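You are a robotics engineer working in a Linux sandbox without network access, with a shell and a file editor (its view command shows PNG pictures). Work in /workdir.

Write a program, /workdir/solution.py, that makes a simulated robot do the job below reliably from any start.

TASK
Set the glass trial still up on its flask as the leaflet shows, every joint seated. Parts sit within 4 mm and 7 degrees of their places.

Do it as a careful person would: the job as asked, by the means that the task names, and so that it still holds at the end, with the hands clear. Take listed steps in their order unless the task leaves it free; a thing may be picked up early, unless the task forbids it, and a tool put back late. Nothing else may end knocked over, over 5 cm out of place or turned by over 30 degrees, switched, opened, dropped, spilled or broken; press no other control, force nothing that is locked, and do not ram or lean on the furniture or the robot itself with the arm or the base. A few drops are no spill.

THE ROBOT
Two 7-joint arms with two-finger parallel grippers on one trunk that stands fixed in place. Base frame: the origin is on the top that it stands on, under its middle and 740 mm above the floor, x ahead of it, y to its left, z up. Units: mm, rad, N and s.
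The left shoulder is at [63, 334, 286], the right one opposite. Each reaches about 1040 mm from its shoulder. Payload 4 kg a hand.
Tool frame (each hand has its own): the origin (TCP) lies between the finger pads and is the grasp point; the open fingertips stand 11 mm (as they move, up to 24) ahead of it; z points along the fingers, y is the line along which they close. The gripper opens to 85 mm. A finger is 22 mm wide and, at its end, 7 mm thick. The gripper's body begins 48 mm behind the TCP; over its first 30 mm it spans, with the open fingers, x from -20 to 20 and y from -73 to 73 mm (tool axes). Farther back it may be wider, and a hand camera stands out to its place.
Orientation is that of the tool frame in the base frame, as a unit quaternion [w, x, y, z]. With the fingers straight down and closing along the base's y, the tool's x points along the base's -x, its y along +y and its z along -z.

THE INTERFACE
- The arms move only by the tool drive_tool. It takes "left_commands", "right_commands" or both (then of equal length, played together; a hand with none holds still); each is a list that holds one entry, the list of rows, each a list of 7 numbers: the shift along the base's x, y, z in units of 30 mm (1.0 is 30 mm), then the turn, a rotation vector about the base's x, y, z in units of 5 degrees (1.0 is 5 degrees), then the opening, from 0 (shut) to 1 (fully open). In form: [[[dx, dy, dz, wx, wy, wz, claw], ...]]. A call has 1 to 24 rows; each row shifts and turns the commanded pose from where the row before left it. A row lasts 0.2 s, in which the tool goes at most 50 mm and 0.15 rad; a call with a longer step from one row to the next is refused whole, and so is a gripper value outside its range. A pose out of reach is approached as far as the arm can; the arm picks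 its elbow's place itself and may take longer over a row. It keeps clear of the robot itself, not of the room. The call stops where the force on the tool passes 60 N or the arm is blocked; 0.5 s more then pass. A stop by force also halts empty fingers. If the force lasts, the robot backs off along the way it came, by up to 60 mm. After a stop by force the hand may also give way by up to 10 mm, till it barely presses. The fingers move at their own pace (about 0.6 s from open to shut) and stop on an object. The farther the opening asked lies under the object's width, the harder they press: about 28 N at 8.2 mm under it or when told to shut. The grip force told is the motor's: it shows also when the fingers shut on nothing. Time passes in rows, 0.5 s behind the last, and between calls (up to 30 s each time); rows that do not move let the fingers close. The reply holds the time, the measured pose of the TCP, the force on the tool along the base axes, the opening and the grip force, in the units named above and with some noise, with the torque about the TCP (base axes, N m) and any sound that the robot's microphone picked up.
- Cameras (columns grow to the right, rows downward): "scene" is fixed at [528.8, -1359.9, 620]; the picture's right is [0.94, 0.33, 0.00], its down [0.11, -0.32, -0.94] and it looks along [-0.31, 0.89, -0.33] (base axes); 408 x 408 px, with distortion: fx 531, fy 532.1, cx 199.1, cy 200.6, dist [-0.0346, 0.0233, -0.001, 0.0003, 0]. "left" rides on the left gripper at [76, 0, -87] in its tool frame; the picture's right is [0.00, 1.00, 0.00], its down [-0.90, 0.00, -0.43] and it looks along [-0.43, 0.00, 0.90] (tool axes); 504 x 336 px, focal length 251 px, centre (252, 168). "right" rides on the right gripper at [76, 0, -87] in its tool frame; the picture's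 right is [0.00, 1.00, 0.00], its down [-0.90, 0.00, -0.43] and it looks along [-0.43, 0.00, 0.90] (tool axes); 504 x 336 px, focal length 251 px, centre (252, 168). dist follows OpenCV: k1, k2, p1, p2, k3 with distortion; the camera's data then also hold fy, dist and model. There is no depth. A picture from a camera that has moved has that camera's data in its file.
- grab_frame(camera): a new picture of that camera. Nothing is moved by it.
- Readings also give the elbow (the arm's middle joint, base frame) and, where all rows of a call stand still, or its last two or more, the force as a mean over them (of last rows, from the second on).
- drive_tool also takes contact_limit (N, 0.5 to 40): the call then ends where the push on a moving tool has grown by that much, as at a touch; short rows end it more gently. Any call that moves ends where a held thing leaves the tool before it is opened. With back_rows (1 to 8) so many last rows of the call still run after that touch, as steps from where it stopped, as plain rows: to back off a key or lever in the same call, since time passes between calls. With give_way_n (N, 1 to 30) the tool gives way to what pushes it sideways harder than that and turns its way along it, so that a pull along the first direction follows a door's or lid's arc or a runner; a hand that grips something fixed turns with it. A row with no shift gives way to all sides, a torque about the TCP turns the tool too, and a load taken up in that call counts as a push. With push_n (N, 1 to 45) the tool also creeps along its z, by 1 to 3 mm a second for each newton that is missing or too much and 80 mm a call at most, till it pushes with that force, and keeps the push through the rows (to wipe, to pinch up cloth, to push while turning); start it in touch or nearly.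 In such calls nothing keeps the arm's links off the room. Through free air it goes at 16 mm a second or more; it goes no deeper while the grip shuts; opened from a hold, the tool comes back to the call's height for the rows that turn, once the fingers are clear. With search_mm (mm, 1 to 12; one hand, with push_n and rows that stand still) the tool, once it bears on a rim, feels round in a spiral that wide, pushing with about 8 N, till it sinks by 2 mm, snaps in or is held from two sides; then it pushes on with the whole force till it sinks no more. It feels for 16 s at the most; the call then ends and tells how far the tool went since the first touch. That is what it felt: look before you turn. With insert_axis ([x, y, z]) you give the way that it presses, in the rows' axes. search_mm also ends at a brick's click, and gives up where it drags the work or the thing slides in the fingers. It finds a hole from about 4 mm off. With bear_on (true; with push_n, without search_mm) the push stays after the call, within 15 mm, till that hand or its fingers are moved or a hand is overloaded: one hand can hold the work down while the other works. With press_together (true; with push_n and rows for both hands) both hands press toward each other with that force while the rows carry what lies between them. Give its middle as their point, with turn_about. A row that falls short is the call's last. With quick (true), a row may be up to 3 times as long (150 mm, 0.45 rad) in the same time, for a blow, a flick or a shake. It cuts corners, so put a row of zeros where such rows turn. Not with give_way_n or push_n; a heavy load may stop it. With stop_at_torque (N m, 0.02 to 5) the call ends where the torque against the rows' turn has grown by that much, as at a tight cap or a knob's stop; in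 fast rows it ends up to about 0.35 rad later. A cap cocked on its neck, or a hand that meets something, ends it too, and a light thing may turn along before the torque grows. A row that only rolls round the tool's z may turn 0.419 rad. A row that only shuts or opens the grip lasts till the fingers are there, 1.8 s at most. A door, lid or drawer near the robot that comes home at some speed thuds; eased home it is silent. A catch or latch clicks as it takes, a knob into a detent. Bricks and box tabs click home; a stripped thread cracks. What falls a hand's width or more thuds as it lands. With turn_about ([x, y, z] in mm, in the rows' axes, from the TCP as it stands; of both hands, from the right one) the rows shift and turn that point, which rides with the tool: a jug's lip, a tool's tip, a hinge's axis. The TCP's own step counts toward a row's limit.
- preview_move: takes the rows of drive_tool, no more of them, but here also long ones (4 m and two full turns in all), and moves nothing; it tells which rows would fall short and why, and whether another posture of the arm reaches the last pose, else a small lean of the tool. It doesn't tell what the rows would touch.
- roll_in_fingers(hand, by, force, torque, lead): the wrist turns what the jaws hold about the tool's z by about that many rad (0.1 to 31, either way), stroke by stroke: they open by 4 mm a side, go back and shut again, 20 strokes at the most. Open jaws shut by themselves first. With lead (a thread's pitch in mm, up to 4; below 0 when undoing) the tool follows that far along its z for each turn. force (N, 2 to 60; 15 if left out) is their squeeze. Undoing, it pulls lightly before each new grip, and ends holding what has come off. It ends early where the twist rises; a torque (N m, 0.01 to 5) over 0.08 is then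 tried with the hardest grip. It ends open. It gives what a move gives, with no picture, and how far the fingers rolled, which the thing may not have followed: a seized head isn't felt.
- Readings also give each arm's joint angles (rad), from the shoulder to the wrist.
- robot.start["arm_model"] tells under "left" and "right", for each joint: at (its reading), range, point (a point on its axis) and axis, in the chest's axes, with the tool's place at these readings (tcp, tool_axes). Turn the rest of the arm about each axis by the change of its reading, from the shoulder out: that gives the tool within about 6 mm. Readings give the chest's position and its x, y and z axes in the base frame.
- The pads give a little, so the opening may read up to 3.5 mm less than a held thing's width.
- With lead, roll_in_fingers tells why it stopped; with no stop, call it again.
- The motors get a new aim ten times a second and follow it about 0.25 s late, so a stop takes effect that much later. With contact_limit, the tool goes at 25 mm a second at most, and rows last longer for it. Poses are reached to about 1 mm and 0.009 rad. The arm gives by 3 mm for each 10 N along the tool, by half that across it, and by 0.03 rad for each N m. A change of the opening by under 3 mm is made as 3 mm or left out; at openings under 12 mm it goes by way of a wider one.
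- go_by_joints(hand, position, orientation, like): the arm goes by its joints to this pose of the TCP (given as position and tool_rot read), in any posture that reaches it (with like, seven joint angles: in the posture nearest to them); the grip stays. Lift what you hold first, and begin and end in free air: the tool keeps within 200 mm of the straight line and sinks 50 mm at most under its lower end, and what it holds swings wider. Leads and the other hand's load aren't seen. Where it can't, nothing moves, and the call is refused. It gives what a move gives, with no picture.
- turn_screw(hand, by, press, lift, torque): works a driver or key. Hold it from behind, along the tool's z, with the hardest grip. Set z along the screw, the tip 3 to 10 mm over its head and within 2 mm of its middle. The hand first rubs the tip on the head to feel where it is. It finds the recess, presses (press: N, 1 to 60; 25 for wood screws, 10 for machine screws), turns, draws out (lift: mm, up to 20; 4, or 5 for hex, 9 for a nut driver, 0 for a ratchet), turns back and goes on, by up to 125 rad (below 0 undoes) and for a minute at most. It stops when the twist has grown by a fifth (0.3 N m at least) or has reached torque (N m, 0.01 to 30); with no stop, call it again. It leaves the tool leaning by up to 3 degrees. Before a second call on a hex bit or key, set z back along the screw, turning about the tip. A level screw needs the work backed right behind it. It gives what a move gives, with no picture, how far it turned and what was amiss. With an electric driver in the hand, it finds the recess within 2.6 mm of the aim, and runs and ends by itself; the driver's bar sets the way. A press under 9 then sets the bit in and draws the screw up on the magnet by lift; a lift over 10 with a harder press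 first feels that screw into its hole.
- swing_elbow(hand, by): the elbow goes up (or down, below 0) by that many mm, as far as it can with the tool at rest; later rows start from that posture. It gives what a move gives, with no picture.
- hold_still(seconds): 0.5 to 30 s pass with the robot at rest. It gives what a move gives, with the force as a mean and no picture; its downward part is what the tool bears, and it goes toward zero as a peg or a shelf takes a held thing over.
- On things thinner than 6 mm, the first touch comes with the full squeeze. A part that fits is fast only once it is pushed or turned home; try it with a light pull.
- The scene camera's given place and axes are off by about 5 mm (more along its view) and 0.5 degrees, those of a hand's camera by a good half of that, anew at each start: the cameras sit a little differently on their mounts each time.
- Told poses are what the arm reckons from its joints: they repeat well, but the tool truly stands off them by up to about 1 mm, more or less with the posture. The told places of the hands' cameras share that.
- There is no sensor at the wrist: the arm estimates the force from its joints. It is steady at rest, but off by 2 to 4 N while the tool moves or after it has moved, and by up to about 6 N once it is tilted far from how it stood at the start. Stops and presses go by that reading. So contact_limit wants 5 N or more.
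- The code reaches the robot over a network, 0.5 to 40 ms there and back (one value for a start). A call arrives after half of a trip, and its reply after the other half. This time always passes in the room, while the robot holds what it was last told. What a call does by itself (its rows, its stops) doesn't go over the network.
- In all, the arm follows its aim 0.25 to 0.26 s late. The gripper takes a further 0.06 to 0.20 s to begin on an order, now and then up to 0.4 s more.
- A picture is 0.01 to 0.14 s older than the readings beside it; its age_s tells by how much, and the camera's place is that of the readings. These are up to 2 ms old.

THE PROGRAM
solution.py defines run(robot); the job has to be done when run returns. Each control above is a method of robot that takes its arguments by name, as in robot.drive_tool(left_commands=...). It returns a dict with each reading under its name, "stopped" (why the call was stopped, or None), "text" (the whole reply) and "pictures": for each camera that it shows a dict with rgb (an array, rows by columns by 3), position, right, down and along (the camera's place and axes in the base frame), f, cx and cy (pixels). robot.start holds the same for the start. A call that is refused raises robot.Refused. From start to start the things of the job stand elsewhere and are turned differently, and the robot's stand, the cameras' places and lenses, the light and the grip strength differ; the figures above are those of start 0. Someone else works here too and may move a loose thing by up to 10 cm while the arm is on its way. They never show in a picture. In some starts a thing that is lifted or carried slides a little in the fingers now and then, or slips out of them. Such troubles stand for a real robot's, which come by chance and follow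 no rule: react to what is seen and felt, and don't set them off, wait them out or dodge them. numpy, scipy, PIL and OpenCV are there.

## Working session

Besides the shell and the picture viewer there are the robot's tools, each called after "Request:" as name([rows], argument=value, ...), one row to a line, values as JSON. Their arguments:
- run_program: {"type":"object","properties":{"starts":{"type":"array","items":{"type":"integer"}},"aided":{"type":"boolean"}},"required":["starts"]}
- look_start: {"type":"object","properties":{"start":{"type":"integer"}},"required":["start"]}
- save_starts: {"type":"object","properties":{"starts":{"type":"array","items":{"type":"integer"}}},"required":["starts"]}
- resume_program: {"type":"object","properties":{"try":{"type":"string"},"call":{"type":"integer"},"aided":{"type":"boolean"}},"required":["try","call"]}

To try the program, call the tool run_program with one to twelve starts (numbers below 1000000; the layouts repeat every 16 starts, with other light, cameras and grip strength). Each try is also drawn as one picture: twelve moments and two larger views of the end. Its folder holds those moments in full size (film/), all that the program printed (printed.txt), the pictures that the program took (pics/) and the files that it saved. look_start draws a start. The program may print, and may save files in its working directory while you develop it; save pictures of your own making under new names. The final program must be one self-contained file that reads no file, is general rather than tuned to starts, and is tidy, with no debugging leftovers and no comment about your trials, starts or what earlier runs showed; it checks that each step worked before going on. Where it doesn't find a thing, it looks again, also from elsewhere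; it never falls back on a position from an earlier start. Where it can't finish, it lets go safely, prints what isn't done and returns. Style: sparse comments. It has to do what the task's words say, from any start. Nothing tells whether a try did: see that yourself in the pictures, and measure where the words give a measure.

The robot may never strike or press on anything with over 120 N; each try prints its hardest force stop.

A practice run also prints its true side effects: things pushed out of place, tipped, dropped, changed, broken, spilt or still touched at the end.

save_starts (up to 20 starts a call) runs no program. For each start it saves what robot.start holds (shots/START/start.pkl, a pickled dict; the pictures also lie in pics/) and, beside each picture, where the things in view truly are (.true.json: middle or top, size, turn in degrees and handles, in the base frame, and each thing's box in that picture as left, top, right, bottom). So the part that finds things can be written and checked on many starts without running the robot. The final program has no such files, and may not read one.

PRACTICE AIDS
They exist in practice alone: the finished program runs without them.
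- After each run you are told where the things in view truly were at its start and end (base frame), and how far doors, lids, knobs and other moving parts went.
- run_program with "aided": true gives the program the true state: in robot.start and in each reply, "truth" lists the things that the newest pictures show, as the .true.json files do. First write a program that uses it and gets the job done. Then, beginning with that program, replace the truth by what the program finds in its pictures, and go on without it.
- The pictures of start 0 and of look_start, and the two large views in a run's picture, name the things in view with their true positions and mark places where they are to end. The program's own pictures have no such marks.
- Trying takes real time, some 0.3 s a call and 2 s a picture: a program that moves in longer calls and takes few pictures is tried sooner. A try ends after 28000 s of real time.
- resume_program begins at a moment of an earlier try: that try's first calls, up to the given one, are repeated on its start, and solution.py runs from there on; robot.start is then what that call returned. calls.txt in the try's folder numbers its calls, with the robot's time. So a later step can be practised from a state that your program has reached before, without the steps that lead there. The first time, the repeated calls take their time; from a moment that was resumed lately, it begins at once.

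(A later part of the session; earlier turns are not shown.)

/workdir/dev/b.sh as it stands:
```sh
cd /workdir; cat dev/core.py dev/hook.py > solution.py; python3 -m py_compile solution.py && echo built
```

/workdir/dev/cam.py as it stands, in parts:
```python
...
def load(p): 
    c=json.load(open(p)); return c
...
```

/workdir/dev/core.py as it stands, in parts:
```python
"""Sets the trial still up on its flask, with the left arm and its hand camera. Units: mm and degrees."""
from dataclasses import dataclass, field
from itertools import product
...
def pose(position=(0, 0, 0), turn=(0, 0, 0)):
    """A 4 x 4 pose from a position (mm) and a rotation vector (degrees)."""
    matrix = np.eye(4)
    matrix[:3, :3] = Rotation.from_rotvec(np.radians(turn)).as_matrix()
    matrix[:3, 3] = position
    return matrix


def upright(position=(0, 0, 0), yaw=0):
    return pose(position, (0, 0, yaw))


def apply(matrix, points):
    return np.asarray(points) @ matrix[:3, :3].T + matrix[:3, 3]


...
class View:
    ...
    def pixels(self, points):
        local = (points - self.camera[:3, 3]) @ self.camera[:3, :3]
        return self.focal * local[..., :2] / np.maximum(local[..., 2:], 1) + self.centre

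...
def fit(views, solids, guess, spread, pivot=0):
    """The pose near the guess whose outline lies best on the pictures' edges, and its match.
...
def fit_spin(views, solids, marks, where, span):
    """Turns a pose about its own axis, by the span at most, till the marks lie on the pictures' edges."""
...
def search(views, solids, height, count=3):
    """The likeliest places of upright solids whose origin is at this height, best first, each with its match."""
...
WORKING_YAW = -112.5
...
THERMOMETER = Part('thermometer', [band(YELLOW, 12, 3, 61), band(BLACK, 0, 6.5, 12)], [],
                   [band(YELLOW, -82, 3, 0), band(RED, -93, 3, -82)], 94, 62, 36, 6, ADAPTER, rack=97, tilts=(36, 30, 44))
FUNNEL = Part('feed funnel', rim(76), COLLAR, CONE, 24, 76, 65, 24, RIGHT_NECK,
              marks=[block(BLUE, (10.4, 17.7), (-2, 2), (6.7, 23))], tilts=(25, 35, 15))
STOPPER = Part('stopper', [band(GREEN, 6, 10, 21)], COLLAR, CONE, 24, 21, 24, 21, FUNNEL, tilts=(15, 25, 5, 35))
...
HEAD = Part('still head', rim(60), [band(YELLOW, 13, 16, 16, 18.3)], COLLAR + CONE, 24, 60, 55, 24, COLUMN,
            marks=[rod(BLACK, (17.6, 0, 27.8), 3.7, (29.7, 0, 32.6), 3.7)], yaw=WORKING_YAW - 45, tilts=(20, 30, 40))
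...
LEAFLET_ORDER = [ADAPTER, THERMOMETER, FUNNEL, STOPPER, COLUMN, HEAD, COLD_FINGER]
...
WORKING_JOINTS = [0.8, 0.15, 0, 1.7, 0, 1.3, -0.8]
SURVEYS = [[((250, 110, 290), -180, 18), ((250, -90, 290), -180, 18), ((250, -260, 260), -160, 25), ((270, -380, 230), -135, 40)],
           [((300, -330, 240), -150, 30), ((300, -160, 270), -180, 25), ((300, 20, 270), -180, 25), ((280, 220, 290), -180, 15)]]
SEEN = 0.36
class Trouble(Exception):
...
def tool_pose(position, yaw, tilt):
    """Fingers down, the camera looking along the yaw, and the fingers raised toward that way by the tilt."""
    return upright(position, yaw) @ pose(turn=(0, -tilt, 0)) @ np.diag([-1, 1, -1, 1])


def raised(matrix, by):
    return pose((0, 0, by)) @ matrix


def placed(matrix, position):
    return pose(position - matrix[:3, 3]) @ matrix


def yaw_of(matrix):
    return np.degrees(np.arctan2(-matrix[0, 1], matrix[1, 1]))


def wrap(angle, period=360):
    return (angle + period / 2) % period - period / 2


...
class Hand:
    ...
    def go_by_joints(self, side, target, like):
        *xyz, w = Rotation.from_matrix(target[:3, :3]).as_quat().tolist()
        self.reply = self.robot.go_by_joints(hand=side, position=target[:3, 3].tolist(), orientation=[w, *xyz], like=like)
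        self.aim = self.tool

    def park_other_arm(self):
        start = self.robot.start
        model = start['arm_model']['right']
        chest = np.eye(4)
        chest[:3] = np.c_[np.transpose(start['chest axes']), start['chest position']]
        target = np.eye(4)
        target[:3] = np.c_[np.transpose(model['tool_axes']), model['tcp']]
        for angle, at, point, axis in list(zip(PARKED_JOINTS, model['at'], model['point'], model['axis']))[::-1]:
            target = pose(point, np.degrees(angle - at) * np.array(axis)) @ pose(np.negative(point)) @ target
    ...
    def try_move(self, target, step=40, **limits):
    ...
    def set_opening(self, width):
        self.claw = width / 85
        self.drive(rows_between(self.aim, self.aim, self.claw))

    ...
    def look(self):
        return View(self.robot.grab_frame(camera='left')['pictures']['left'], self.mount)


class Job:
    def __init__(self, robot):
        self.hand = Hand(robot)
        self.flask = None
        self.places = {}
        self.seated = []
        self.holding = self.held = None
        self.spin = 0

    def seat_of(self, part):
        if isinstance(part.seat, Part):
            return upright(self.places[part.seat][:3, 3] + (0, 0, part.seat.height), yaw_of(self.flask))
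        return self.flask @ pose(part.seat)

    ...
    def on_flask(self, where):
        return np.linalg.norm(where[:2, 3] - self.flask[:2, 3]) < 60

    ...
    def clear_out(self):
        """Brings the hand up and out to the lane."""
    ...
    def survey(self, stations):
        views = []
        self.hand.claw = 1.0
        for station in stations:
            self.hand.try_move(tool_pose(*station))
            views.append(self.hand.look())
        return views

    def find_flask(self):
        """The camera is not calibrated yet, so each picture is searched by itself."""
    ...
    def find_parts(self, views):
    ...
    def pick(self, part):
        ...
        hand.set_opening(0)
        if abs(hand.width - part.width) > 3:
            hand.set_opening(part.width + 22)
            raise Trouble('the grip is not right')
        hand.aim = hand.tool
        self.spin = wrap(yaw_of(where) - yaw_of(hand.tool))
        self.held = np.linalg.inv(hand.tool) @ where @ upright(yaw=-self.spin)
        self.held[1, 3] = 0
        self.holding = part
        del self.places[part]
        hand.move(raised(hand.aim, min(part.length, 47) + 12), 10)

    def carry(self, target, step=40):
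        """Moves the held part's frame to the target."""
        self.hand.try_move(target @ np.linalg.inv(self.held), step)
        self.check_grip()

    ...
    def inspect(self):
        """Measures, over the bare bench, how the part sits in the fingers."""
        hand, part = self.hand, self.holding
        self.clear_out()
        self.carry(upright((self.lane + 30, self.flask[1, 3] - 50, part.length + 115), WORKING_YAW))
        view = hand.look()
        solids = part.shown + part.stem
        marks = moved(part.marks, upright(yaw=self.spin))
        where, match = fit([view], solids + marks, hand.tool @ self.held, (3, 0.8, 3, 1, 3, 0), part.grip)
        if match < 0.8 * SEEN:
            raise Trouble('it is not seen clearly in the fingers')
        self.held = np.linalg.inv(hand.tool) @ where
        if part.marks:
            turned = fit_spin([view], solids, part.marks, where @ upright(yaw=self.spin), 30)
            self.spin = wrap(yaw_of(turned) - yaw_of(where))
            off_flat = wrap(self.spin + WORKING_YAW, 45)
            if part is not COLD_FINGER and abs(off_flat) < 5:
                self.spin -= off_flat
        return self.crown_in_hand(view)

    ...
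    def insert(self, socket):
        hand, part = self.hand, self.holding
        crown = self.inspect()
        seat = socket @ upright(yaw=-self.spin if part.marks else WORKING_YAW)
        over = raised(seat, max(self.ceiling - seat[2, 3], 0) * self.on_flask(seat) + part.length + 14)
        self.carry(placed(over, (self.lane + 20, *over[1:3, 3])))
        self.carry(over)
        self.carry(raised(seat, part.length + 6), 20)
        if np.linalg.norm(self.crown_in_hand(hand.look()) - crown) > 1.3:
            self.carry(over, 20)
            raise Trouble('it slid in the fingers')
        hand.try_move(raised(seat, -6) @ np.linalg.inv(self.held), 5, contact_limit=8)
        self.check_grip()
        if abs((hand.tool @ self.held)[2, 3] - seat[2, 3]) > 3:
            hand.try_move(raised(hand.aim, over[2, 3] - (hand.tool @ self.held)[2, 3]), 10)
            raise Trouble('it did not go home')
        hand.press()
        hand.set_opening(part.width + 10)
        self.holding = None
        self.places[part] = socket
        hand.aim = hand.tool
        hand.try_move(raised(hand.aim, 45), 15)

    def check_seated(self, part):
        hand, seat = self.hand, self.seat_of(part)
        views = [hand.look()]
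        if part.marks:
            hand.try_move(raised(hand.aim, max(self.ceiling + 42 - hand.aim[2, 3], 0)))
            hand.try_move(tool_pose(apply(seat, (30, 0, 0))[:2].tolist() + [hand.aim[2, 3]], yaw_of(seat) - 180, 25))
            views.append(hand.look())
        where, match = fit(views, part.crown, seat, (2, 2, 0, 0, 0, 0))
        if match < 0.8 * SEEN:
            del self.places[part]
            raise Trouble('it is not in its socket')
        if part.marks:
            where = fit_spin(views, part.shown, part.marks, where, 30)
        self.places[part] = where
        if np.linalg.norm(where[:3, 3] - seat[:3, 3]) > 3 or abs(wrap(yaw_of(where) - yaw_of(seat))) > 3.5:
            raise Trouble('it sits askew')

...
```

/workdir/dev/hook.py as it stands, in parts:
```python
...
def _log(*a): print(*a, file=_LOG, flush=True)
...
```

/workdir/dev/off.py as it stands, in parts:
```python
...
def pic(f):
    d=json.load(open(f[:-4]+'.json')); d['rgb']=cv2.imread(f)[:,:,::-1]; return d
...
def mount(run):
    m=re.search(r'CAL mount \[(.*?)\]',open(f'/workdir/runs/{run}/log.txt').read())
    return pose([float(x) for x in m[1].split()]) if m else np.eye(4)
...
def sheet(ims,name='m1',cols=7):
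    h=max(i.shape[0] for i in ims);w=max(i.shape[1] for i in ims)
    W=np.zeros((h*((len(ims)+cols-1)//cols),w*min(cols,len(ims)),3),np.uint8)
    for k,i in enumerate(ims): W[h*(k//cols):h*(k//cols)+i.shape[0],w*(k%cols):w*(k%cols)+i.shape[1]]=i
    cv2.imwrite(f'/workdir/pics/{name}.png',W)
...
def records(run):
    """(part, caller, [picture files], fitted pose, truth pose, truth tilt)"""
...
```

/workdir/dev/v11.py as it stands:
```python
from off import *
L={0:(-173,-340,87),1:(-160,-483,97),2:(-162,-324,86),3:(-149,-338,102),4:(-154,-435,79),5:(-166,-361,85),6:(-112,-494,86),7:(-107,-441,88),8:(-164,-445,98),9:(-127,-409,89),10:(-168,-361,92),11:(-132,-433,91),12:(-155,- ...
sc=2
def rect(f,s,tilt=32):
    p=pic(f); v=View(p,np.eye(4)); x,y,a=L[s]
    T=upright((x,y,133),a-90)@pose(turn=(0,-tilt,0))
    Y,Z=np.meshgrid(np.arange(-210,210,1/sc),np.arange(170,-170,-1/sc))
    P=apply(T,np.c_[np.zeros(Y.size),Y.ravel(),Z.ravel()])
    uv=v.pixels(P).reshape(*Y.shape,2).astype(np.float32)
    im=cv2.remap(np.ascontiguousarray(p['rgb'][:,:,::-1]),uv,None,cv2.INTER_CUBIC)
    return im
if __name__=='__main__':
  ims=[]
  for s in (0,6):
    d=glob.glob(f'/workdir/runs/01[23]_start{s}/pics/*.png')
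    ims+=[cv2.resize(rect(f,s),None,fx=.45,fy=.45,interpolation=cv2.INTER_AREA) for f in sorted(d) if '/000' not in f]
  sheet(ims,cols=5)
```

View /workdir/pics/m1.png

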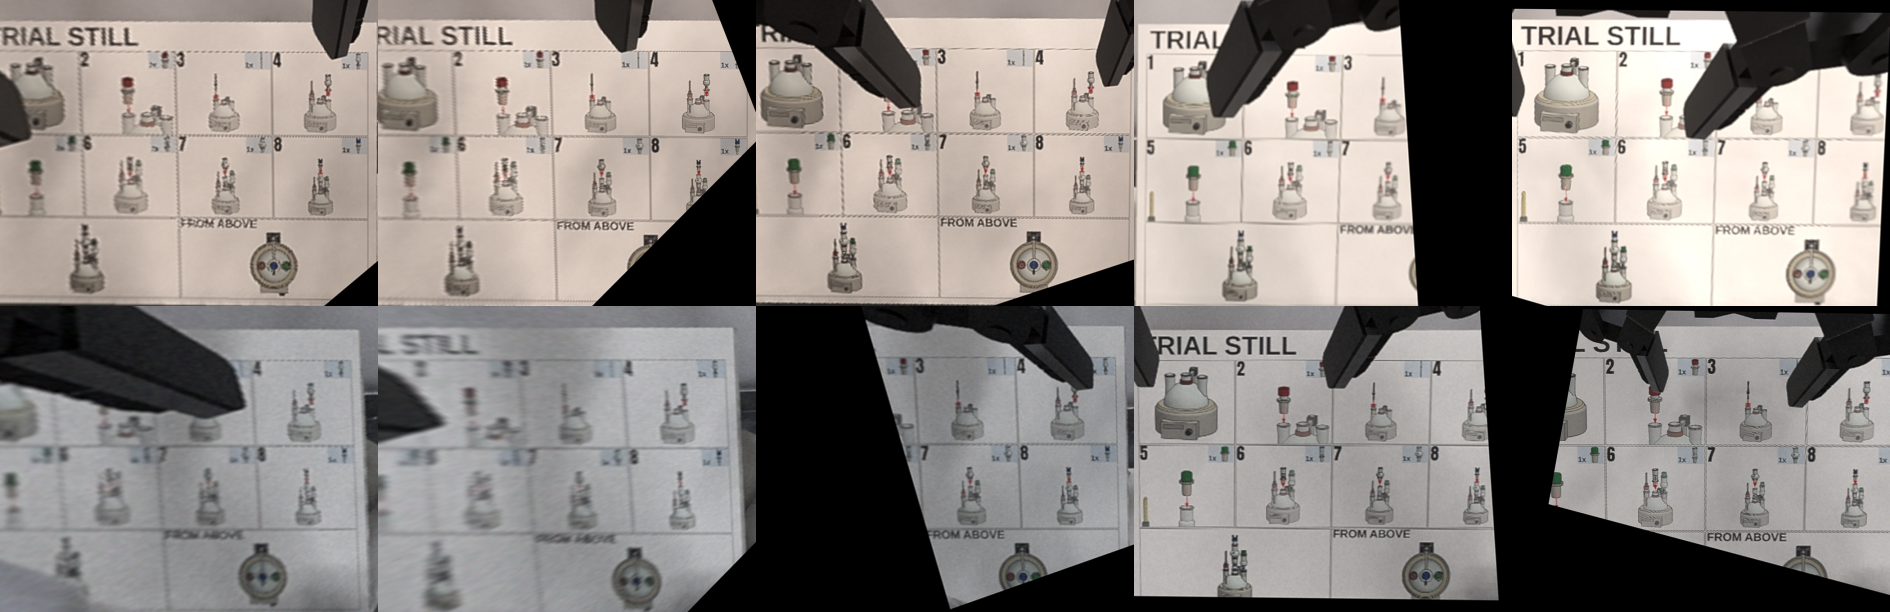

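```bash
cd /workdir/dev; cat > v12.py <<'E'
from v11 import *
ims=[]
for s in range(16):
    d=[f for f in sorted(glob.glob(f'/workdir/runs/01[23]_start{s}/pics/*.png')) if '/000' not in f]
    f=d[0] if L[s][1]>-400 else d[3] if L[s][1]<-450 else d[4]
    im=rect(f,s); im=np.clip(im*(215/np.percentile(im,75)),0,255).astype(np.uint8)
    im=cv2.resize(im,None,fx=.56,fy=.56,interpolation=cv2.INTER_AREA); cv2.putText(im,str(s),(5,370),0,.8,(0,0,255),2); ims.append(im)
sheet(ims,cols=4)
E
python3 v12.py
```

```text
(no output)
```

View /workdir/pics/m1.png

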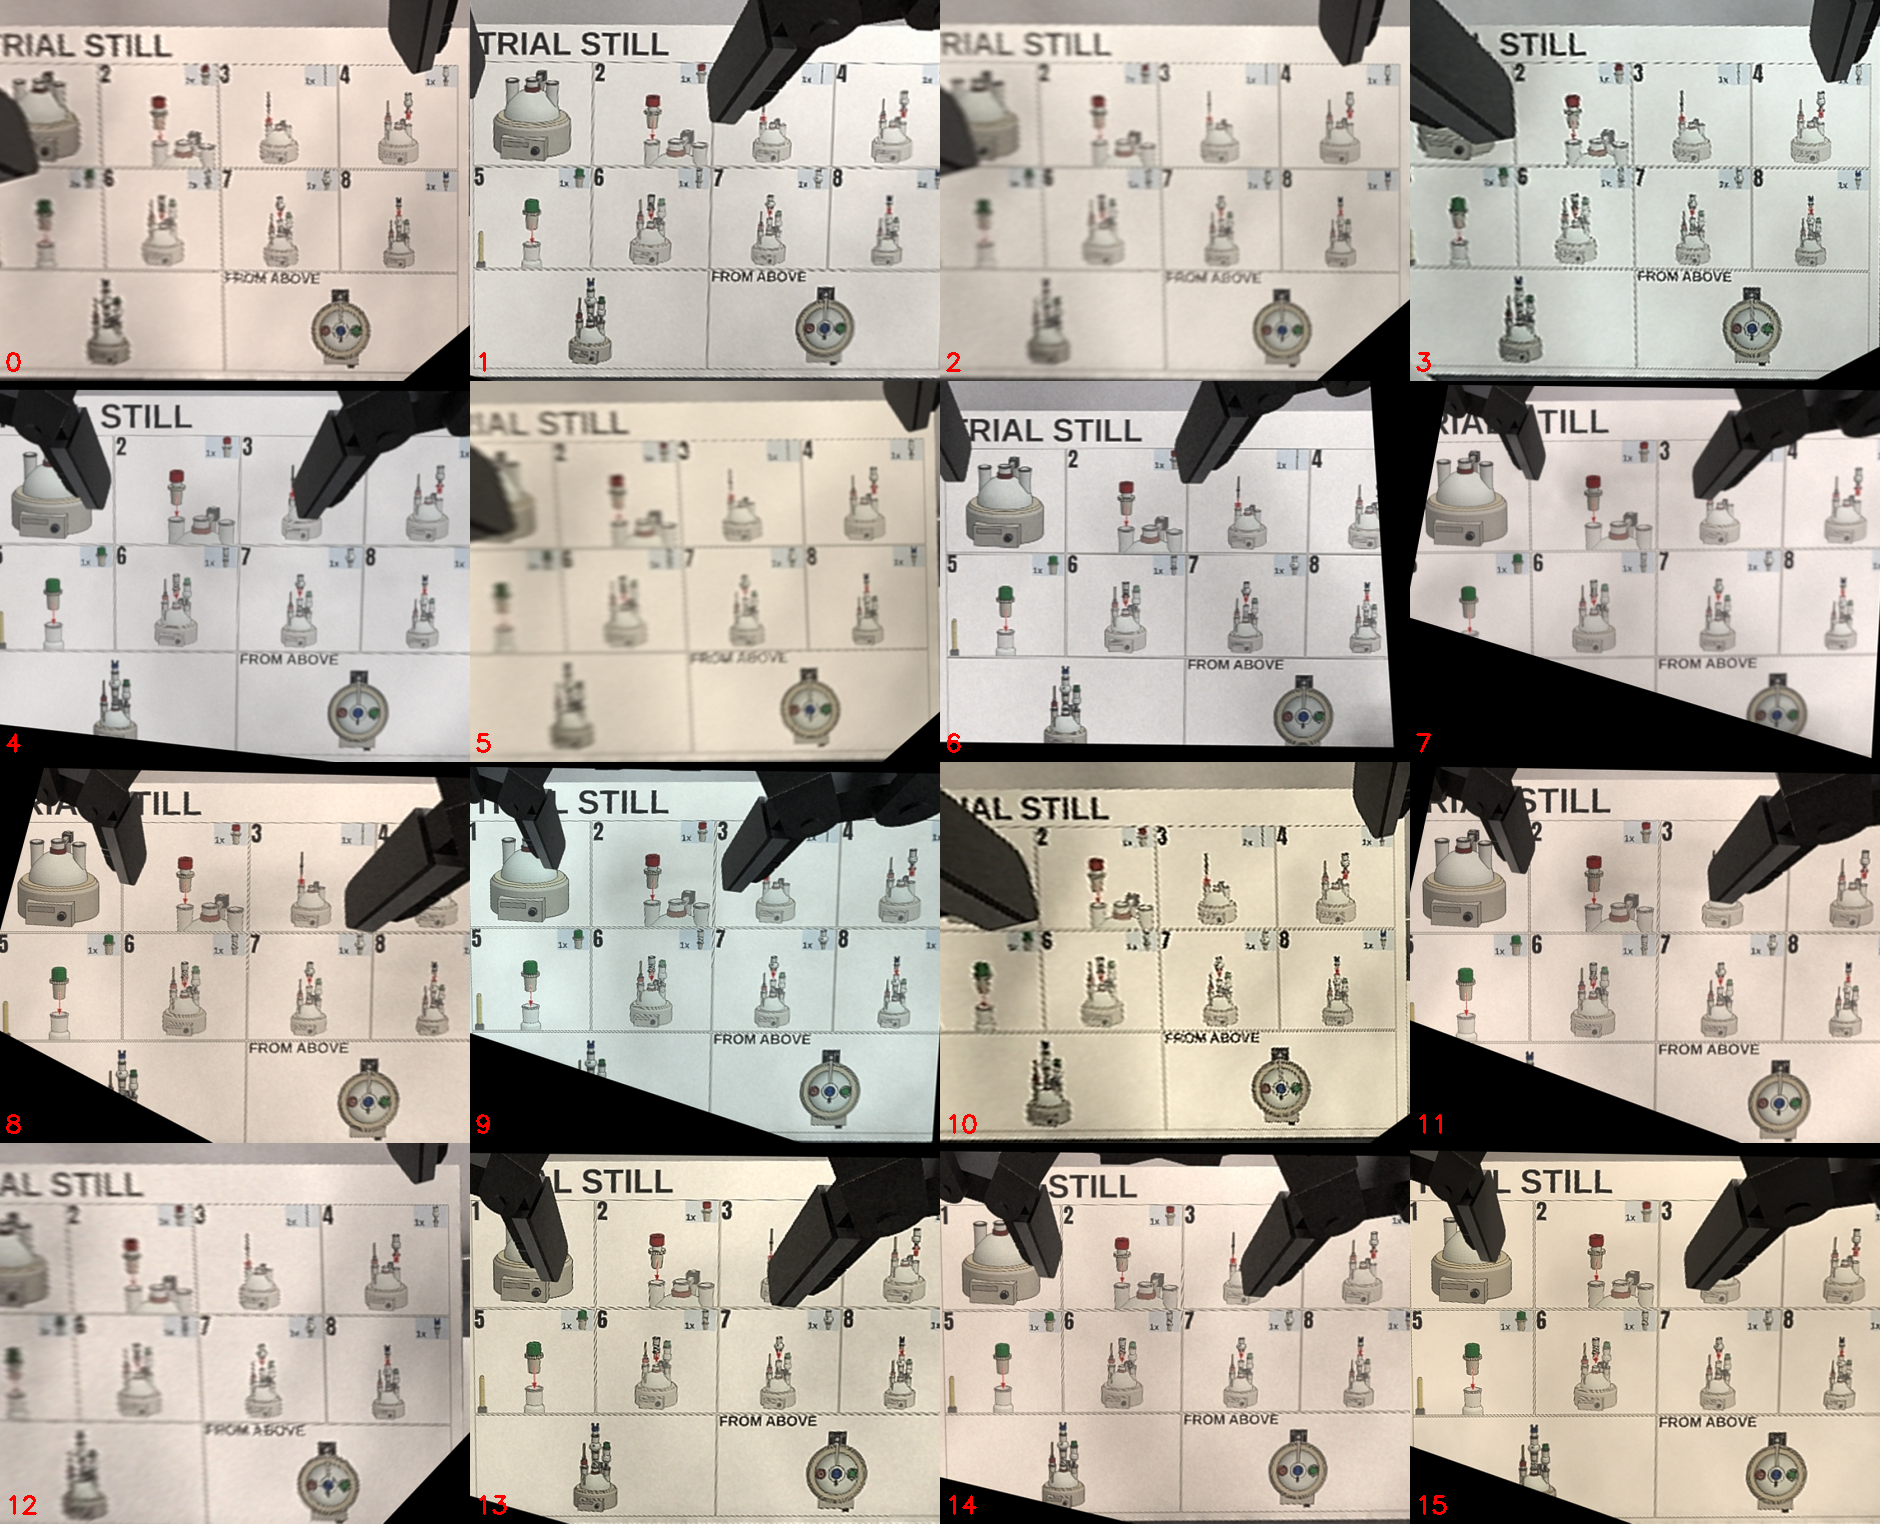

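```bash
cd /workdir/dev; cat > v13.py <<'E'
from off import *
import pickle
ims=[]
for r in ['011_start26','011_start27','011_start28','011_start29','011_start30']:
    for part,who,files,T,TT,tilt in records(r):
        if part is THERMOMETER and who in('inspect','pick'):
            p=pic(files[0]); v=View(p,mount(r)); uv=v.pixels(apply(T,[(0,0,62),(0,0,-93 if who=='inspect' else -45)]))
            a=(uv.min(0)-18).astype(int).clip(0); b=(uv.max(0)+18).astype(int)
            ims.append(cv2.resize(p['rgb'][a[1]:b[1],a[0]:b[0],::-1][::-1,::-1],None,fx=4,fy=4,interpolation=cv2.INTER_CUBIC))
for v in (13,16,6):
    im=cv2.imread(f'../runs/004_start1/v{v:02d}.png')[40:260,222:282]; ims.append(cv2.resize(im,None,fx=3,fy=3,interpolation=cv2.INTER_CUBIC))
sheet(ims[:6]+ims[-3:],cols=9)
E
python3 v13.py
```

```text
(no output)
```

View /workdir/pics/m1.png

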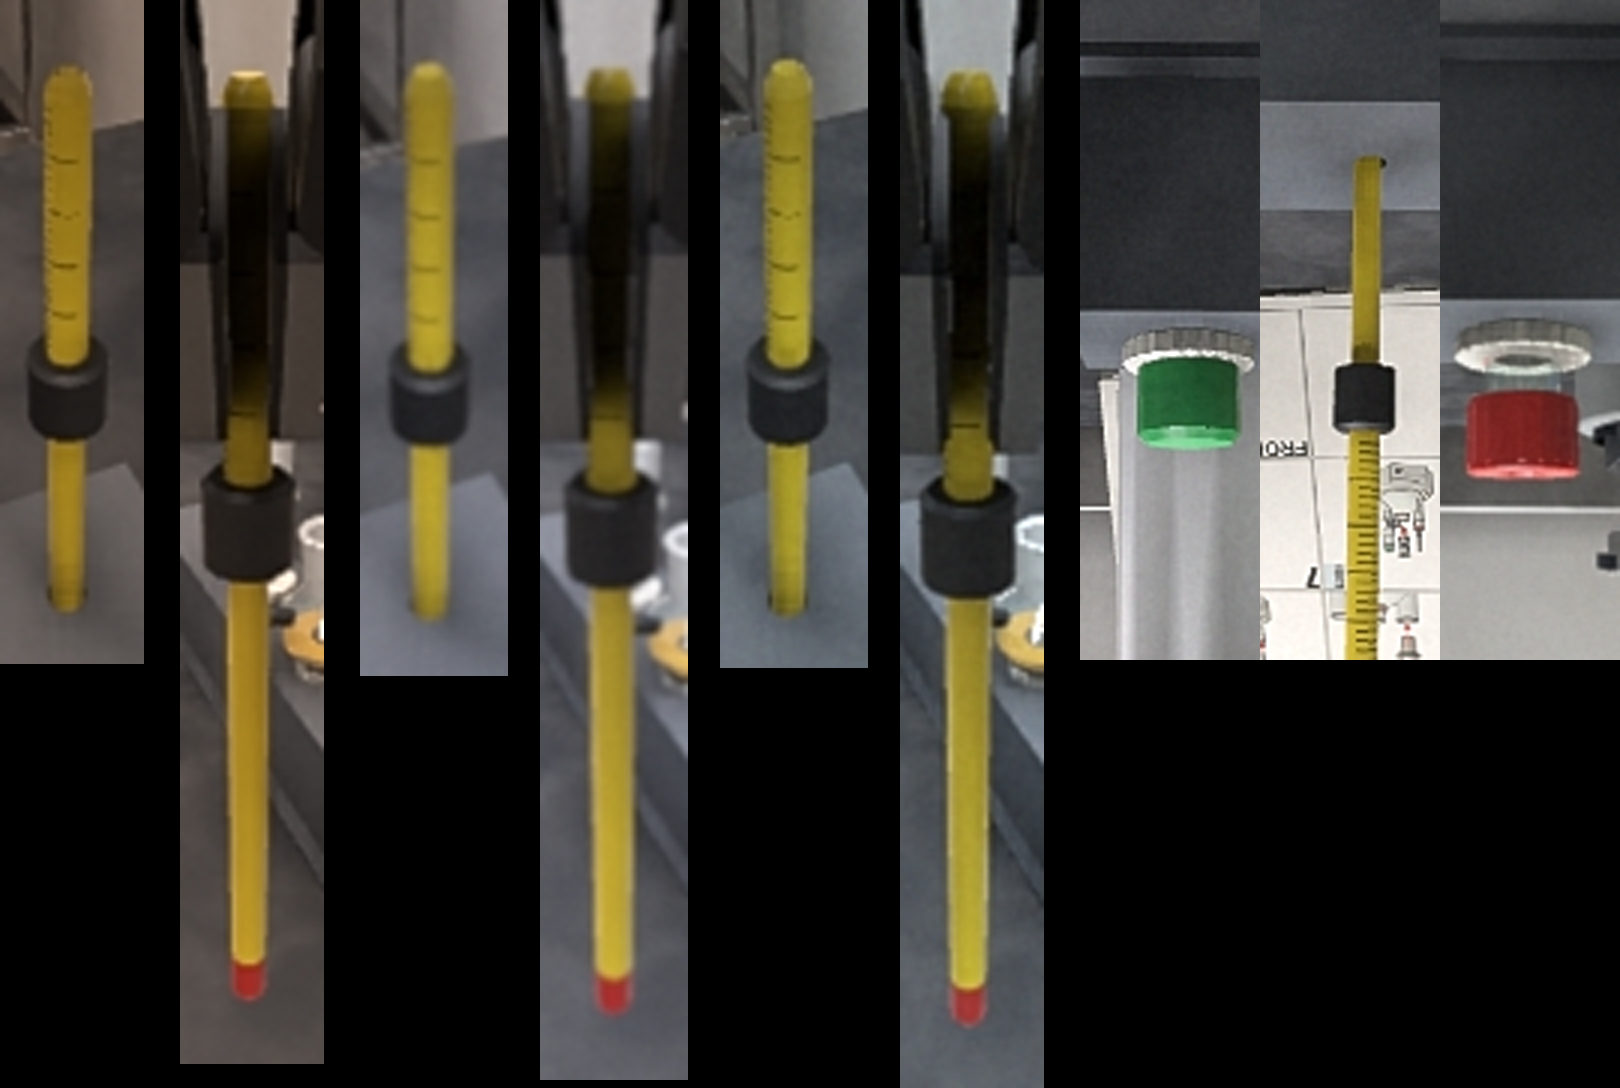

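```bash
cd /workdir; python3 - <<'E'
import glob,re
for f in sorted(glob.glob('runs/0[01]*_start*/log.txt')):
    if f<'runs/007': continue
    part='';o={}
    for l in open(f):
        if l.startswith('====='): part=l[6:].strip()
        m=re.search(r'fit (\w+).*true \[(.*?)\] y(\S+) t(\S+)',l)
        if m: o.setdefault(part,[]).append((m[1][:5],int(m[3]),m[4]))
    for p,v in o.items():
        if abs(v[-1][1])>4 or any(abs(x[1])>6 for x in v): print(f.split('/')[1],p,' '.join(f'{a}:{b}/{c}' for a,b,c in v))
E
```

```text
010_start15 still head pick:0/0 inspe:45/1 crown:45/1 crown:0/1 check:0/0
010_start16 still head pick:0/0 inspe:45/0 crown:45/0 crown:0/1 check:0/0
010_start17 still head pick:0/0 inspe:45/0 crown:45/0 crown:0/1 check:-1/0
010_start19 still head pick:0/0 inspe:45/2 crown:45/2 crown:0/0 check:0/0
010_start19 cold finger pick:0/0 inspe:1/0 crown:1/0 crown:13/0 check:13/0 pick:13/0 inspe:-11/0 crown:-11/0 crown:-5/1 check:-5/0
010_start21 thermometer pick:0/1 inspe:-5/1 crown:-5/1 crown:-5/0 check:-5/0
010_start21 still head pick:0/0 inspe:45/1 crown:45/1 crown:0/0 check:0/0
010_start22 still head pick:0/0 inspe:45/1 crown:45/1 crown:0/1 check:-1/0
010_start23 still head pick:0/0 inspe:45/0 crown:45/0 crown:0/1 check:0/0
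010_start24 thermometer pick:0/1 inspe:-6/2 crown:-6/2 crown:-6/0 check:-7/0
010_start24 stopper pick:0/0 inspe:-9/1 crown:-9/1 crown:-9/0 check:-11/0
010_start24 still head pick:0/0 inspe:45/0 crown:45/0 crown:0/1 check:0/0
010_start25 still head pick:0/0 inspe:44/0 crown:44/0 crown:0/1 check:0/0
011_start18 still head pick:0/0 inspe:45/0 crown:45/0 crown:0/1 check:0/0
011_start20 still head pick:0/0 inspe:45/1 crown:45/1 crown:0/4 inspe:45/4 crown:45/4 crown:0/1 check:0/0
011_start20 cold finger pick:0/0 inspe:11/0 crown:11/0 crown:5/1 check:5/0 pick:5/0 inspe:0/1 crown:0/1 crown:0/1 check:0/0
011_start26 thermometer pick:0/1 inspe:-11/1 crown:-11/1 crown:-11/1 check:-11/0
011_start26 stopper pick:0/0 inspe:0/1 crown:0/1 crown:0/0 check:-15/0
011_start26 still head pick:0/0 inspe:46/1 crown:46/1 crown:0/1 check:0/0
011_start26 cold finger pick:0/0 inspe:13/0 crown:13/0 crown:3/1 check:3/0 pick:3/0 inspe:-7/0 crown:-7/0 crown:1/1 check:0/0
011_start27 still head pick:0/0 inspe:45/1 crown:45/1 crown:0/1 check:0/0
011_start28 still head pick:0/0 inspe:45/1 crown:45/1 crown:0/1 check:0/0
011_start29 still head pick:0/0 inspe:45/1 crown:45/1 crown:0/0 check:0/0
011_start30 still head pick:0/0 inspe:45/1 crown:45/1 crown:0/0 check:0/0
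011_start31 thermometer pick:0/1 inspe:0/1 crown:0/1 crown:0/1 check:-10/0
011_start31 still head pick:0/0 inspe:45/0 crown:45/0 crown:0/1 check:0/0
011_start32 thermometer pick:0/1 inspe:0/1 crown:0/1 crown:0/0 check:10/0
011_start32 still head pick:0/0 inspe:46/1 crown:46/1 crown:0/0 check:0/0
011_start33 still head pick:0/0 inspe:45/0 crown:45/0 crown:0/0 check:0/0
011_start34 still head pick:0/0 inspe:45/0 crown:45/0 crown:0/1 check:0/0
011_start35 thermometer pick:0/1 inspe:0/1 crown:0/1 crown:-10/1 check:-10/0
011_start35 still head pick:0/0 inspe:46/0 crown:46/0 crown:1/0 check:0/0
```

```bash
cd /workdir; python3 - <<'E'
import pickle,numpy as np,re
np.set_printoptions(precision=2,suppress=True,linewidth=200)
for s in range(16):
    S=pickle.load(open(f'shots/{s}/start.pkl','rb'))
    print(s,S['left_position'],np.array(S['left_tool_rot']),np.array(S['left_joint angles']),'|',S['right_position'],np.array(S['right_joint angles']))
print(S['arm_model']['left']['range'])
E
for r in 010_start16 011_start32 010_start17 011_start33; do python3 -c "
import json;d=json.load(open('runs/$r/pics/000_left.json'));print('$r',d['position'])"; done; head -8 runs/011_start26/log.txt | cut -c1-220; cat shots/0/pics/000_scene.true.json | head -c 1200
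```

```text
0 [542.7, -16.5, 335.9] [0. 0. 1. 0.] [ 0.64  0.74  0.05  0.68 -0.04  1.73  2.54] | [345.5, -498.4, 388.9] [-0.34  0.04  0.21  1.56 -0.01  1.55 -2.59]
1 [457.4, -45.7, 382.7] [-0.  0.  1.  0.] [ 0.79  0.6   0.08  0.78 -0.05  1.76  2.41] | [167.0, -662.3, 357.7] [-0.98  0.08  0.31  1.61 -0.02  1.45 -1.84]
2 [542.4, -38.0, 333.2] [0. 0. 1. 0.] [ 0.67  0.79  0.06  0.59 -0.04  1.76  2.51] | [375.6, -478.7, 323.1] [ 0.    0.1   0.5   1.71 -0.05  1.34 -2.63]
3 [371.5, -58.1, 326.5] [0. 0. 1. 0.] [ 0.87  0.45 -0.04  1.21  0.02  1.48  2.24] | [375.6, -513.4, 318.5] [ 0.01  0.15  0.64  1.68 -0.09  1.34 -2.5 ]
4 [542.7, -28.0, 303.3] [0. 0. 1. 0.] [ 0.66  0.75  0.06  0.76 -0.04  1.63  2.52] | [167.3, -662.7, 389.3] [-0.8   0.08  0.51  1.52 -0.04  1.55 -1.83]
5 [454.6, -70.6, 385.2] [ 0. -0.  1.  0.] [ 0.88  0.66  0.24  0.68 -0.15  1.82  2.42] | [171.0, -662.0, 386.7] [-1.12  0.08  0.15  1.52 -0.01  1.54 -1.87]
6 [459.1, -28.8, 383.6] [0. 0. 1. 0.] [ 0.77  0.57  0.09  0.84 -0.05  1.74  2.44] | [393.9, -494.0, 352.5] [ 0.01  0.15  0.56  1.57 -0.08  1.45 -2.59]
7 [453.2, -76.6, 339.0] [0. 0. 1. 0.] [ 0.79  0.64 -0.02  0.84  0.01  1.65  2.33] | [387.9, -492.4, 355.9] [ 0.03  0.13  0.58  1.58 -0.07  1.45 -2.59]
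8 [456.7, -51.4, 368.2] [ 0.  0.  1. -0.] [ 0.82  0.6   0.14  0.83 -0.08  1.72  2.42] | [170.9, -662.4, 348.7] [-0.97  0.09  0.31  1.64 -0.03  1.42 -1.85]
9 [458.0, -38.8, 374.0] [-0.  0.  1.  0.] [ 0.8   0.58  0.14  0.84 -0.07  1.72  2.44] | [425.8, -460.5, 331.0] [ 0.33  0.23  0.87  1.59 -0.18  1.4  -2.59]
10 [542.2, -33.2, 316.8] [0. 0. 1. 0.] [ 0.66  0.76  0.06  0.69 -0.04  1.69  2.52] | [449.1, -553.5, 355.8] [-0.07  0.36  0.68  1.32 -0.22  1.53 -2.4 ]
11 [459.3, -30.1, 387.4] [0. 0. 1. 0.] [ 0.79  0.57  0.13  0.81 -0.07  1.76  2.45] | [387.8, -492.9, 405.2] [ 0.02  0.13  0.58  1.43 -0.07  1.61 -2.6 ]
12 [539.8, -57.8, 304.4] [-0.  0.  1.  0.] [ 0.6   0.83 -0.27  0.63  0.2   1.7   2.39] | [170.6, -662.2, 326.8] [-0.98  0.1   0.31  1.7  -0.03  1.35 -1.85]
13 [456.1, -57.2, 409.9] [0. 0. 1. 0.] [ 0.76  0.66 -0.05  0.59  0.03  1.89  2.36] | [167.1, -662.5, 349.3] [-0.99  0.09  0.31  1.64 -0.03  1.42 -1.84]
14 [459.4, -28.3, 370.1] [0. 0. 1. 0.] [ 0.79  0.56  0.13  0.89 -0.07  1.7   2.45] | [206.9, -781.7, 310.7] [-0.94  0.42  0.51  1.35 -0.2   1.42 -1.71]
15 [457.0, -49.2, 388.5] [ 0. -0.  1.  0.] [ 0.76  0.61  0.    0.74 -0.    1.79  2.38] | [416.6, -507.1, 402.6] [ 0.18  0.24  0.86  1.35 -0.18  1.63 -2.48]
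[[-3.05433, 3.05433], [-2.19911, 2.19911], [-3.05433, 3.05433], [0.03491, 2.53073], [-3.05433, 3.05433], [-2.04204, 2.04204], [-3.05433, 3.05433]]
010_start16 [463.8, -58.6, 390.9]
011_start32 [380.1, -57.9, 448.0]
010_start17 [379.6, -55.4, 453.8]
011_start33 [382.8, -25.4, 457.1]
  #1 5s go_by_joints [457.6, -42.9, 409.8] F[0.0, 0.2, -0.1] w85.0
  #2 14s go_by_joints [249.8, 109.9, 289.9] F[0.2, 0.0, -0.7] w85.0
  #3 15s survey [249.9, 109.9, 289.9] F[0.1, 0.1, -0.7] w85.0
  #4 PIC survey
  #5 18s survey [250.1, -89.5, 289.9] F[-1.0, -0.1, -1.5] w85.0
  #6 PIC survey
  #7 19s survey [250.3, -259.3, 260.1] F[0.3, 0.7, -0.2] w85.0
  #8 PIC survey
{"time_s": 0.0, "things": [{"name": "packed column", "centre": [165.0, 137.0, 66.0], "size": [27.0, 27.0, 80.0], "yaw": 90.0, "tilt": 0, "foot_top_z": [26.0, 106.0], "box": [246, 193, 255, 213]}, {"name": "still head", "centre": [171.0, -371.0, 68.0], "size": [42.0, 52.0, 84.0], "yaw": 90.0, "tilt": 0, "foot_top_z": [26.0, 110.0], "box": [184, 260, 206, 290]}, {"name": "cold finger", "centre": [165.0, 5.0, 51.0], "size": [27.0, 27.0, 90.0], "yaw": 90.0, "tilt": 0, "foot_top_z": [6.0, 96.0], "box": [233, 211, 243, 228]}, {"name": "thermometer adapter", "centre": [165.0, 71.0, 52.0], "size": [27.0, 27.0, 52.0], "yaw": 90.0, "tilt": 0, "foot_top_z": [26.0, 78.0], "box": [241, 209, 249, 221]}, {"name": "thermometer", "centre": [165.0, -502.0, 81.0], "size": [13.0, 13.0, 156.0], "yaw": 90.0, "tilt": 1, "foot_top_z": [3.0, 159.0], "box": [166, 266, 173, 318]}, {"name": "feed funnel", "centre": [166.0, -437.0, 76.0], "size": [30.0, 33.0, 100.0], "yaw": 90.0, "tilt": 0, "foot_top_z": [26.0, 126.0], "box": [174, 265, 189, 304]}, {"name": "stopper", "centre": [165.0, -305.0, 49.0], "size": [27.0, 27.0, 45.0], "yaw": 90.0, "tilt": 0, "foot_top_z":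 [26.0, 71.0], "box": [197, 264, 208, 275]}]}
```

```bash
cd /workdir; cp dev/core.py dev/core_v1.py; python3 - <<'E'
s=open('dev/core.py').read()
def rep(a,b):
    global s
    assert s.count(a)==1,(a,s.count(a))
    s=s.replace(a,b)

rep('''        *xyz, w = Rotation.from_matrix(target[:3, :3]).as_quat().tolist()
        self.reply = self.robot.go_by_joints(hand=side, position=target[:3, 3].tolist(), orientation=[w, *xyz], like=like)
        self.aim = self.tool
''','''        *xyz, w = Rotation.from_matrix(target[:3, :3]).as_quat().tolist()
        goal = dict(hand=side, position=target[:3, 3].tolist(), orientation=[w, *xyz], like=like)
        up_and_aside = [0, 1 if side == 'left' else -1, 1, 0, 0, 0, 1]
        for _ in range(4):
            with suppress(self.robot.Refused):
                self.reply = self.robot.go_by_joints(**goal)
                self.aim = self.tool
                if np.linalg.norm(target[:3, 3] - self.reply[f'{side}_position']) < 20:
                    return
            self.robot.drive_tool(**{f'{side}_commands': [[up_and_aside] * 2]})
        raise Trouble(f'the {side} arm found no way to its place')
''')
rep('from dataclasses import','from contextlib import suppress\nfrom dataclasses import')
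rep('''        self.holding = self.held = None
        self.spin = 0
''','''        self.holding = self.held = self.hole = None
        self.spin = self.misses = 0
''')
rep('''        self.holding = part
        del self.places[part]
''','''        self.holding, self.misses = part, 0
        if not self.on_flask(where):
            self.hole = where
        del self.places[part]
''')
rep('''self.carry(upright((self.lane + 30, self.flask[1, 3] - 50, part.length + 115), WORKING_YAW))''',
'''spot = (self.lane + 30 + 20 * (self.misses % 3), self.flask[1, 3] - 50, part.length + 115)
        self.carry(upright(spot, WORKING_YAW))''')
rep('''        seat = socket @ upright(yaw=-self.spin if part.marks else WORKING_YAW)
        over = raised(seat, max(self.ceiling - seat[2, 3], 0) * self.on_flask(seat) + part.length + 14)
''','''        on_flask = self.on_flask(socket)
        seat = socket @ upright(yaw=WORKING_YAW if on_flask and not part.marks else -self.spin)
        over = raised(seat, part.length + 14 + (self.ceiling - seat[2, 3] if on_flask else 40))
''')
a=s.index('    def check_seated(self, part):')
s=s[:a]+'''    def judge(self, views, part):
        seat = self.seat_of(part)
        where, match = fit(views, part.crown, seat, (2, 2, 0, 0, 0, 0))
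        if match < 0.8 * SEEN:
            del self.places[part]
            raise Trouble('it is not in its socket')
        if part.marks:
            where = fit_spin(views, part.shown, part.marks, where, 30)
        self.places[part] = where
        if np.linalg.norm(where[:3, 3] - seat[:3, 3]) > 3 or abs(wrap(yaw_of(where) - yaw_of(seat))) > 3.5:
            raise Trouble('it sits askew')

    def check_seated(self, part):
        hand, seat = self.hand, self.seat_of(part)
        views = [hand.look()]
        if part.marks:
            hand.try_move(raised(hand.aim, max(self.ceiling + 42 - hand.aim[2, 3], 0)))
            hand.try_move(tool_pose((*apply(seat, (30, 0, 0))[:2], hand.aim[2, 3]), yaw_of(seat) - 180, 25))
            views.append(hand.look())
        self.judge(views, part)

    def set_up(self, part):
        for _ in range(10):
            try:
                if self.holding and self.misses % 4 == 3:
                    self.insert(self.hole)
                if not self.holding:
                    self.pick(part)
                self.insert(self.seat_of(part))
                self.check_seated(part)
                self.seated.append(part)
                return
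            except Trouble as trouble:
                self.misses += 1
                print(f'{part.name}: {trouble}')
        raise Trouble(f'the {part.name} could not be seated')

    def check_whole(self):
        self.clear_out()
        views = self.survey([(apply(self.flask, (120, y, 280)), yaw_of(self.flask) - 180 + turn, 40) for y, turn in ((-40, -15), (40, 15))])
        for part in LEAFLET_ORDER:
            where, match = fit(views, part.crown, self.seat_of(part), (2, 2, 0, 0, 0, 0))
            if part.marks:
                where = fit_spin(views, part.shown, part.marks, where, 30)

    def let_go(self):
        """Puts a held part back in its rack, or failing that lays it on the bench, and draws the hand away."""
        hand = self.hand
        if self.holding:
            with suppress(Trouble):
                self.insert(self.hole)
        if self.holding:
            self.clear_out()
            leaning = tool_pose((self.lane + 30, self.flask[1, 3] + 150, hand.aim[2, 3]), WORKING_YAW, -45)
            hand.try_move(leaning)
            hand.try_move(placed(leaning, (*leaning[:2, 3], 30)), 10, contact_limit=8)
            hand.set_opening(50)
        if self.flask is not None:
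            self.clear_out()


def run(robot):
    job = Job(robot)
    try:
        job.hand.park_other_arm()
        job.hand.go_by_joints('left', tool_pose(*SURVEYS[0][0]), WORKING_JOINTS)
        job.find_parts(job.find_flask())
        for part in LEAFLET_ORDER:
            job.set_up(part)
        job.check_whole()
    except (Trouble, robot.Refused) as trouble:
        print(f'Stopped: {trouble}')
    with suppress(robot.Refused):
        job.let_go()
    missing = [part.name for part in LEAFLET_ORDER if part not in job.seated]
    print('Not done: ' + ', '.join(missing) if missing else 'The still is set up.')
'''
open('dev/core.py','w').write(s)
E
sh dev/b.sh; grep -n "ceiling" dev/core.py; grep -h preview runs/011_start26/log.txt | cut -c1-150
```

```text
built
355:    def ceiling(self):
372:        height = max(z, self.ceiling + 42 if near_flask else 190)
470:        height = self.ceiling + 42 if self.on_flask(self.places[part]) else 200
544:        over = raised(seat, part.length + 14 + (self.ceiling - seat[2, 3] if on_flask else 40))
579:            hand.try_move(raised(hand.aim, max(self.ceiling + 42 - hand.aim[2, 3], 0)))
  preview every row is in reach
  preview every row is in reach
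  preview every row is in reach
  preview every row is in reach
  preview every row is in reach
  preview every row is in reach
  preview every row is in reach
  preview every row is in reach
```

```bash
cd /workdir; cat > dev/fault.py <<'E'

_X={542.7:0,457.4:1,542.4:2,371.5:3,454.6:5,459.1:6,453.2:7,456.7:8,458.0:9,542.2:10,459.3:11}
_run2=run
def run(robot):
    x,y,_=robot.start['left_position']; sc=4 if (x,y)==(542.7,-28.0) else _X.get(x,-1)
    _log('SCENARIO',sc); n={}
    def cnt(k): n[k]=n.get(k,0)+1; return n[k]
    ins=Job.insert; rng=np.random.default_rng(sc)
    def _insert(s,socket):
        p=s.holding; on=s.on_flask(socket); k=cnt(p.name) if on else 0
        bad=(sc==0 and k==1) or (sc==1 and on and k<=3) or (sc==4 and p is THERMOMETER) or (sc==5 and p is HEAD and on) or (sc==8 and p is FUNNEL) or (sc==9 and k==1)
        if bad:
            a=rng.uniform(0,6.28); r=4.5 if sc==9 else 7; d=(r*np.cos(a),r*np.sin(a),0); _log('INJECT',d)
            try: ins(s,pose(d)@socket)
            finally:
                if p in s.places: s.places[p]=socket
            return
        if sc==7 and p is STOPPER and k==1:
            s.clear_out(); s.hand.set_opening(40); s.hand.set_opening(0)
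        return ins(s,socket)
    Job.insert=_insert
    gp=Job.grasp_pose
    def _gp(s,part,*a):
        g=gp(s,part,*a)
        if sc in(2,10) and _sys._getframe(1).f_code.co_name=='pick' and cnt('g'+part.name)==2:
            d=(0,(9 if sc==2 else 15)*rng.choice([-1,1]),0) if rng.random()<.5 or sc==10 else (6*rng.choice([-1,1]),0,0); _log('INJECT',d); return g@pose(d)
        return g
    Job.grasp_pose=_gp
    pk=Job.pick
    def _pick(s,part):
        if sc==3 and cnt('p'+part.name)==1 and part in s.places: s.places[part]=pose((35,rng.uniform(-30,30),0))@s.places[part]
        return pk(s,part)
    Job.pick=_pick
    if sc==6:
        cal=Job.calibrate
        Job.calibrate=lambda s,f: cal(s,f) and cnt('cal')>1
        class _Q:
            def __init__(s): s.start=robot.start; s.Refused=robot.Refused
            def __getattr__(s,a): return getattr(robot,a)
            def go_by_joints(s,**k):
                if cnt(k['hand'])<3: raise robot.Refused('injected')
                return robot.go_by_joints(**k)
        return _run2(_Q())
    _run2(robot)
E
cat dev/core.py dev/hook.py dev/fault.py > solution.py; python3 -m py_compile solution.py
```

```text
(no output)
```

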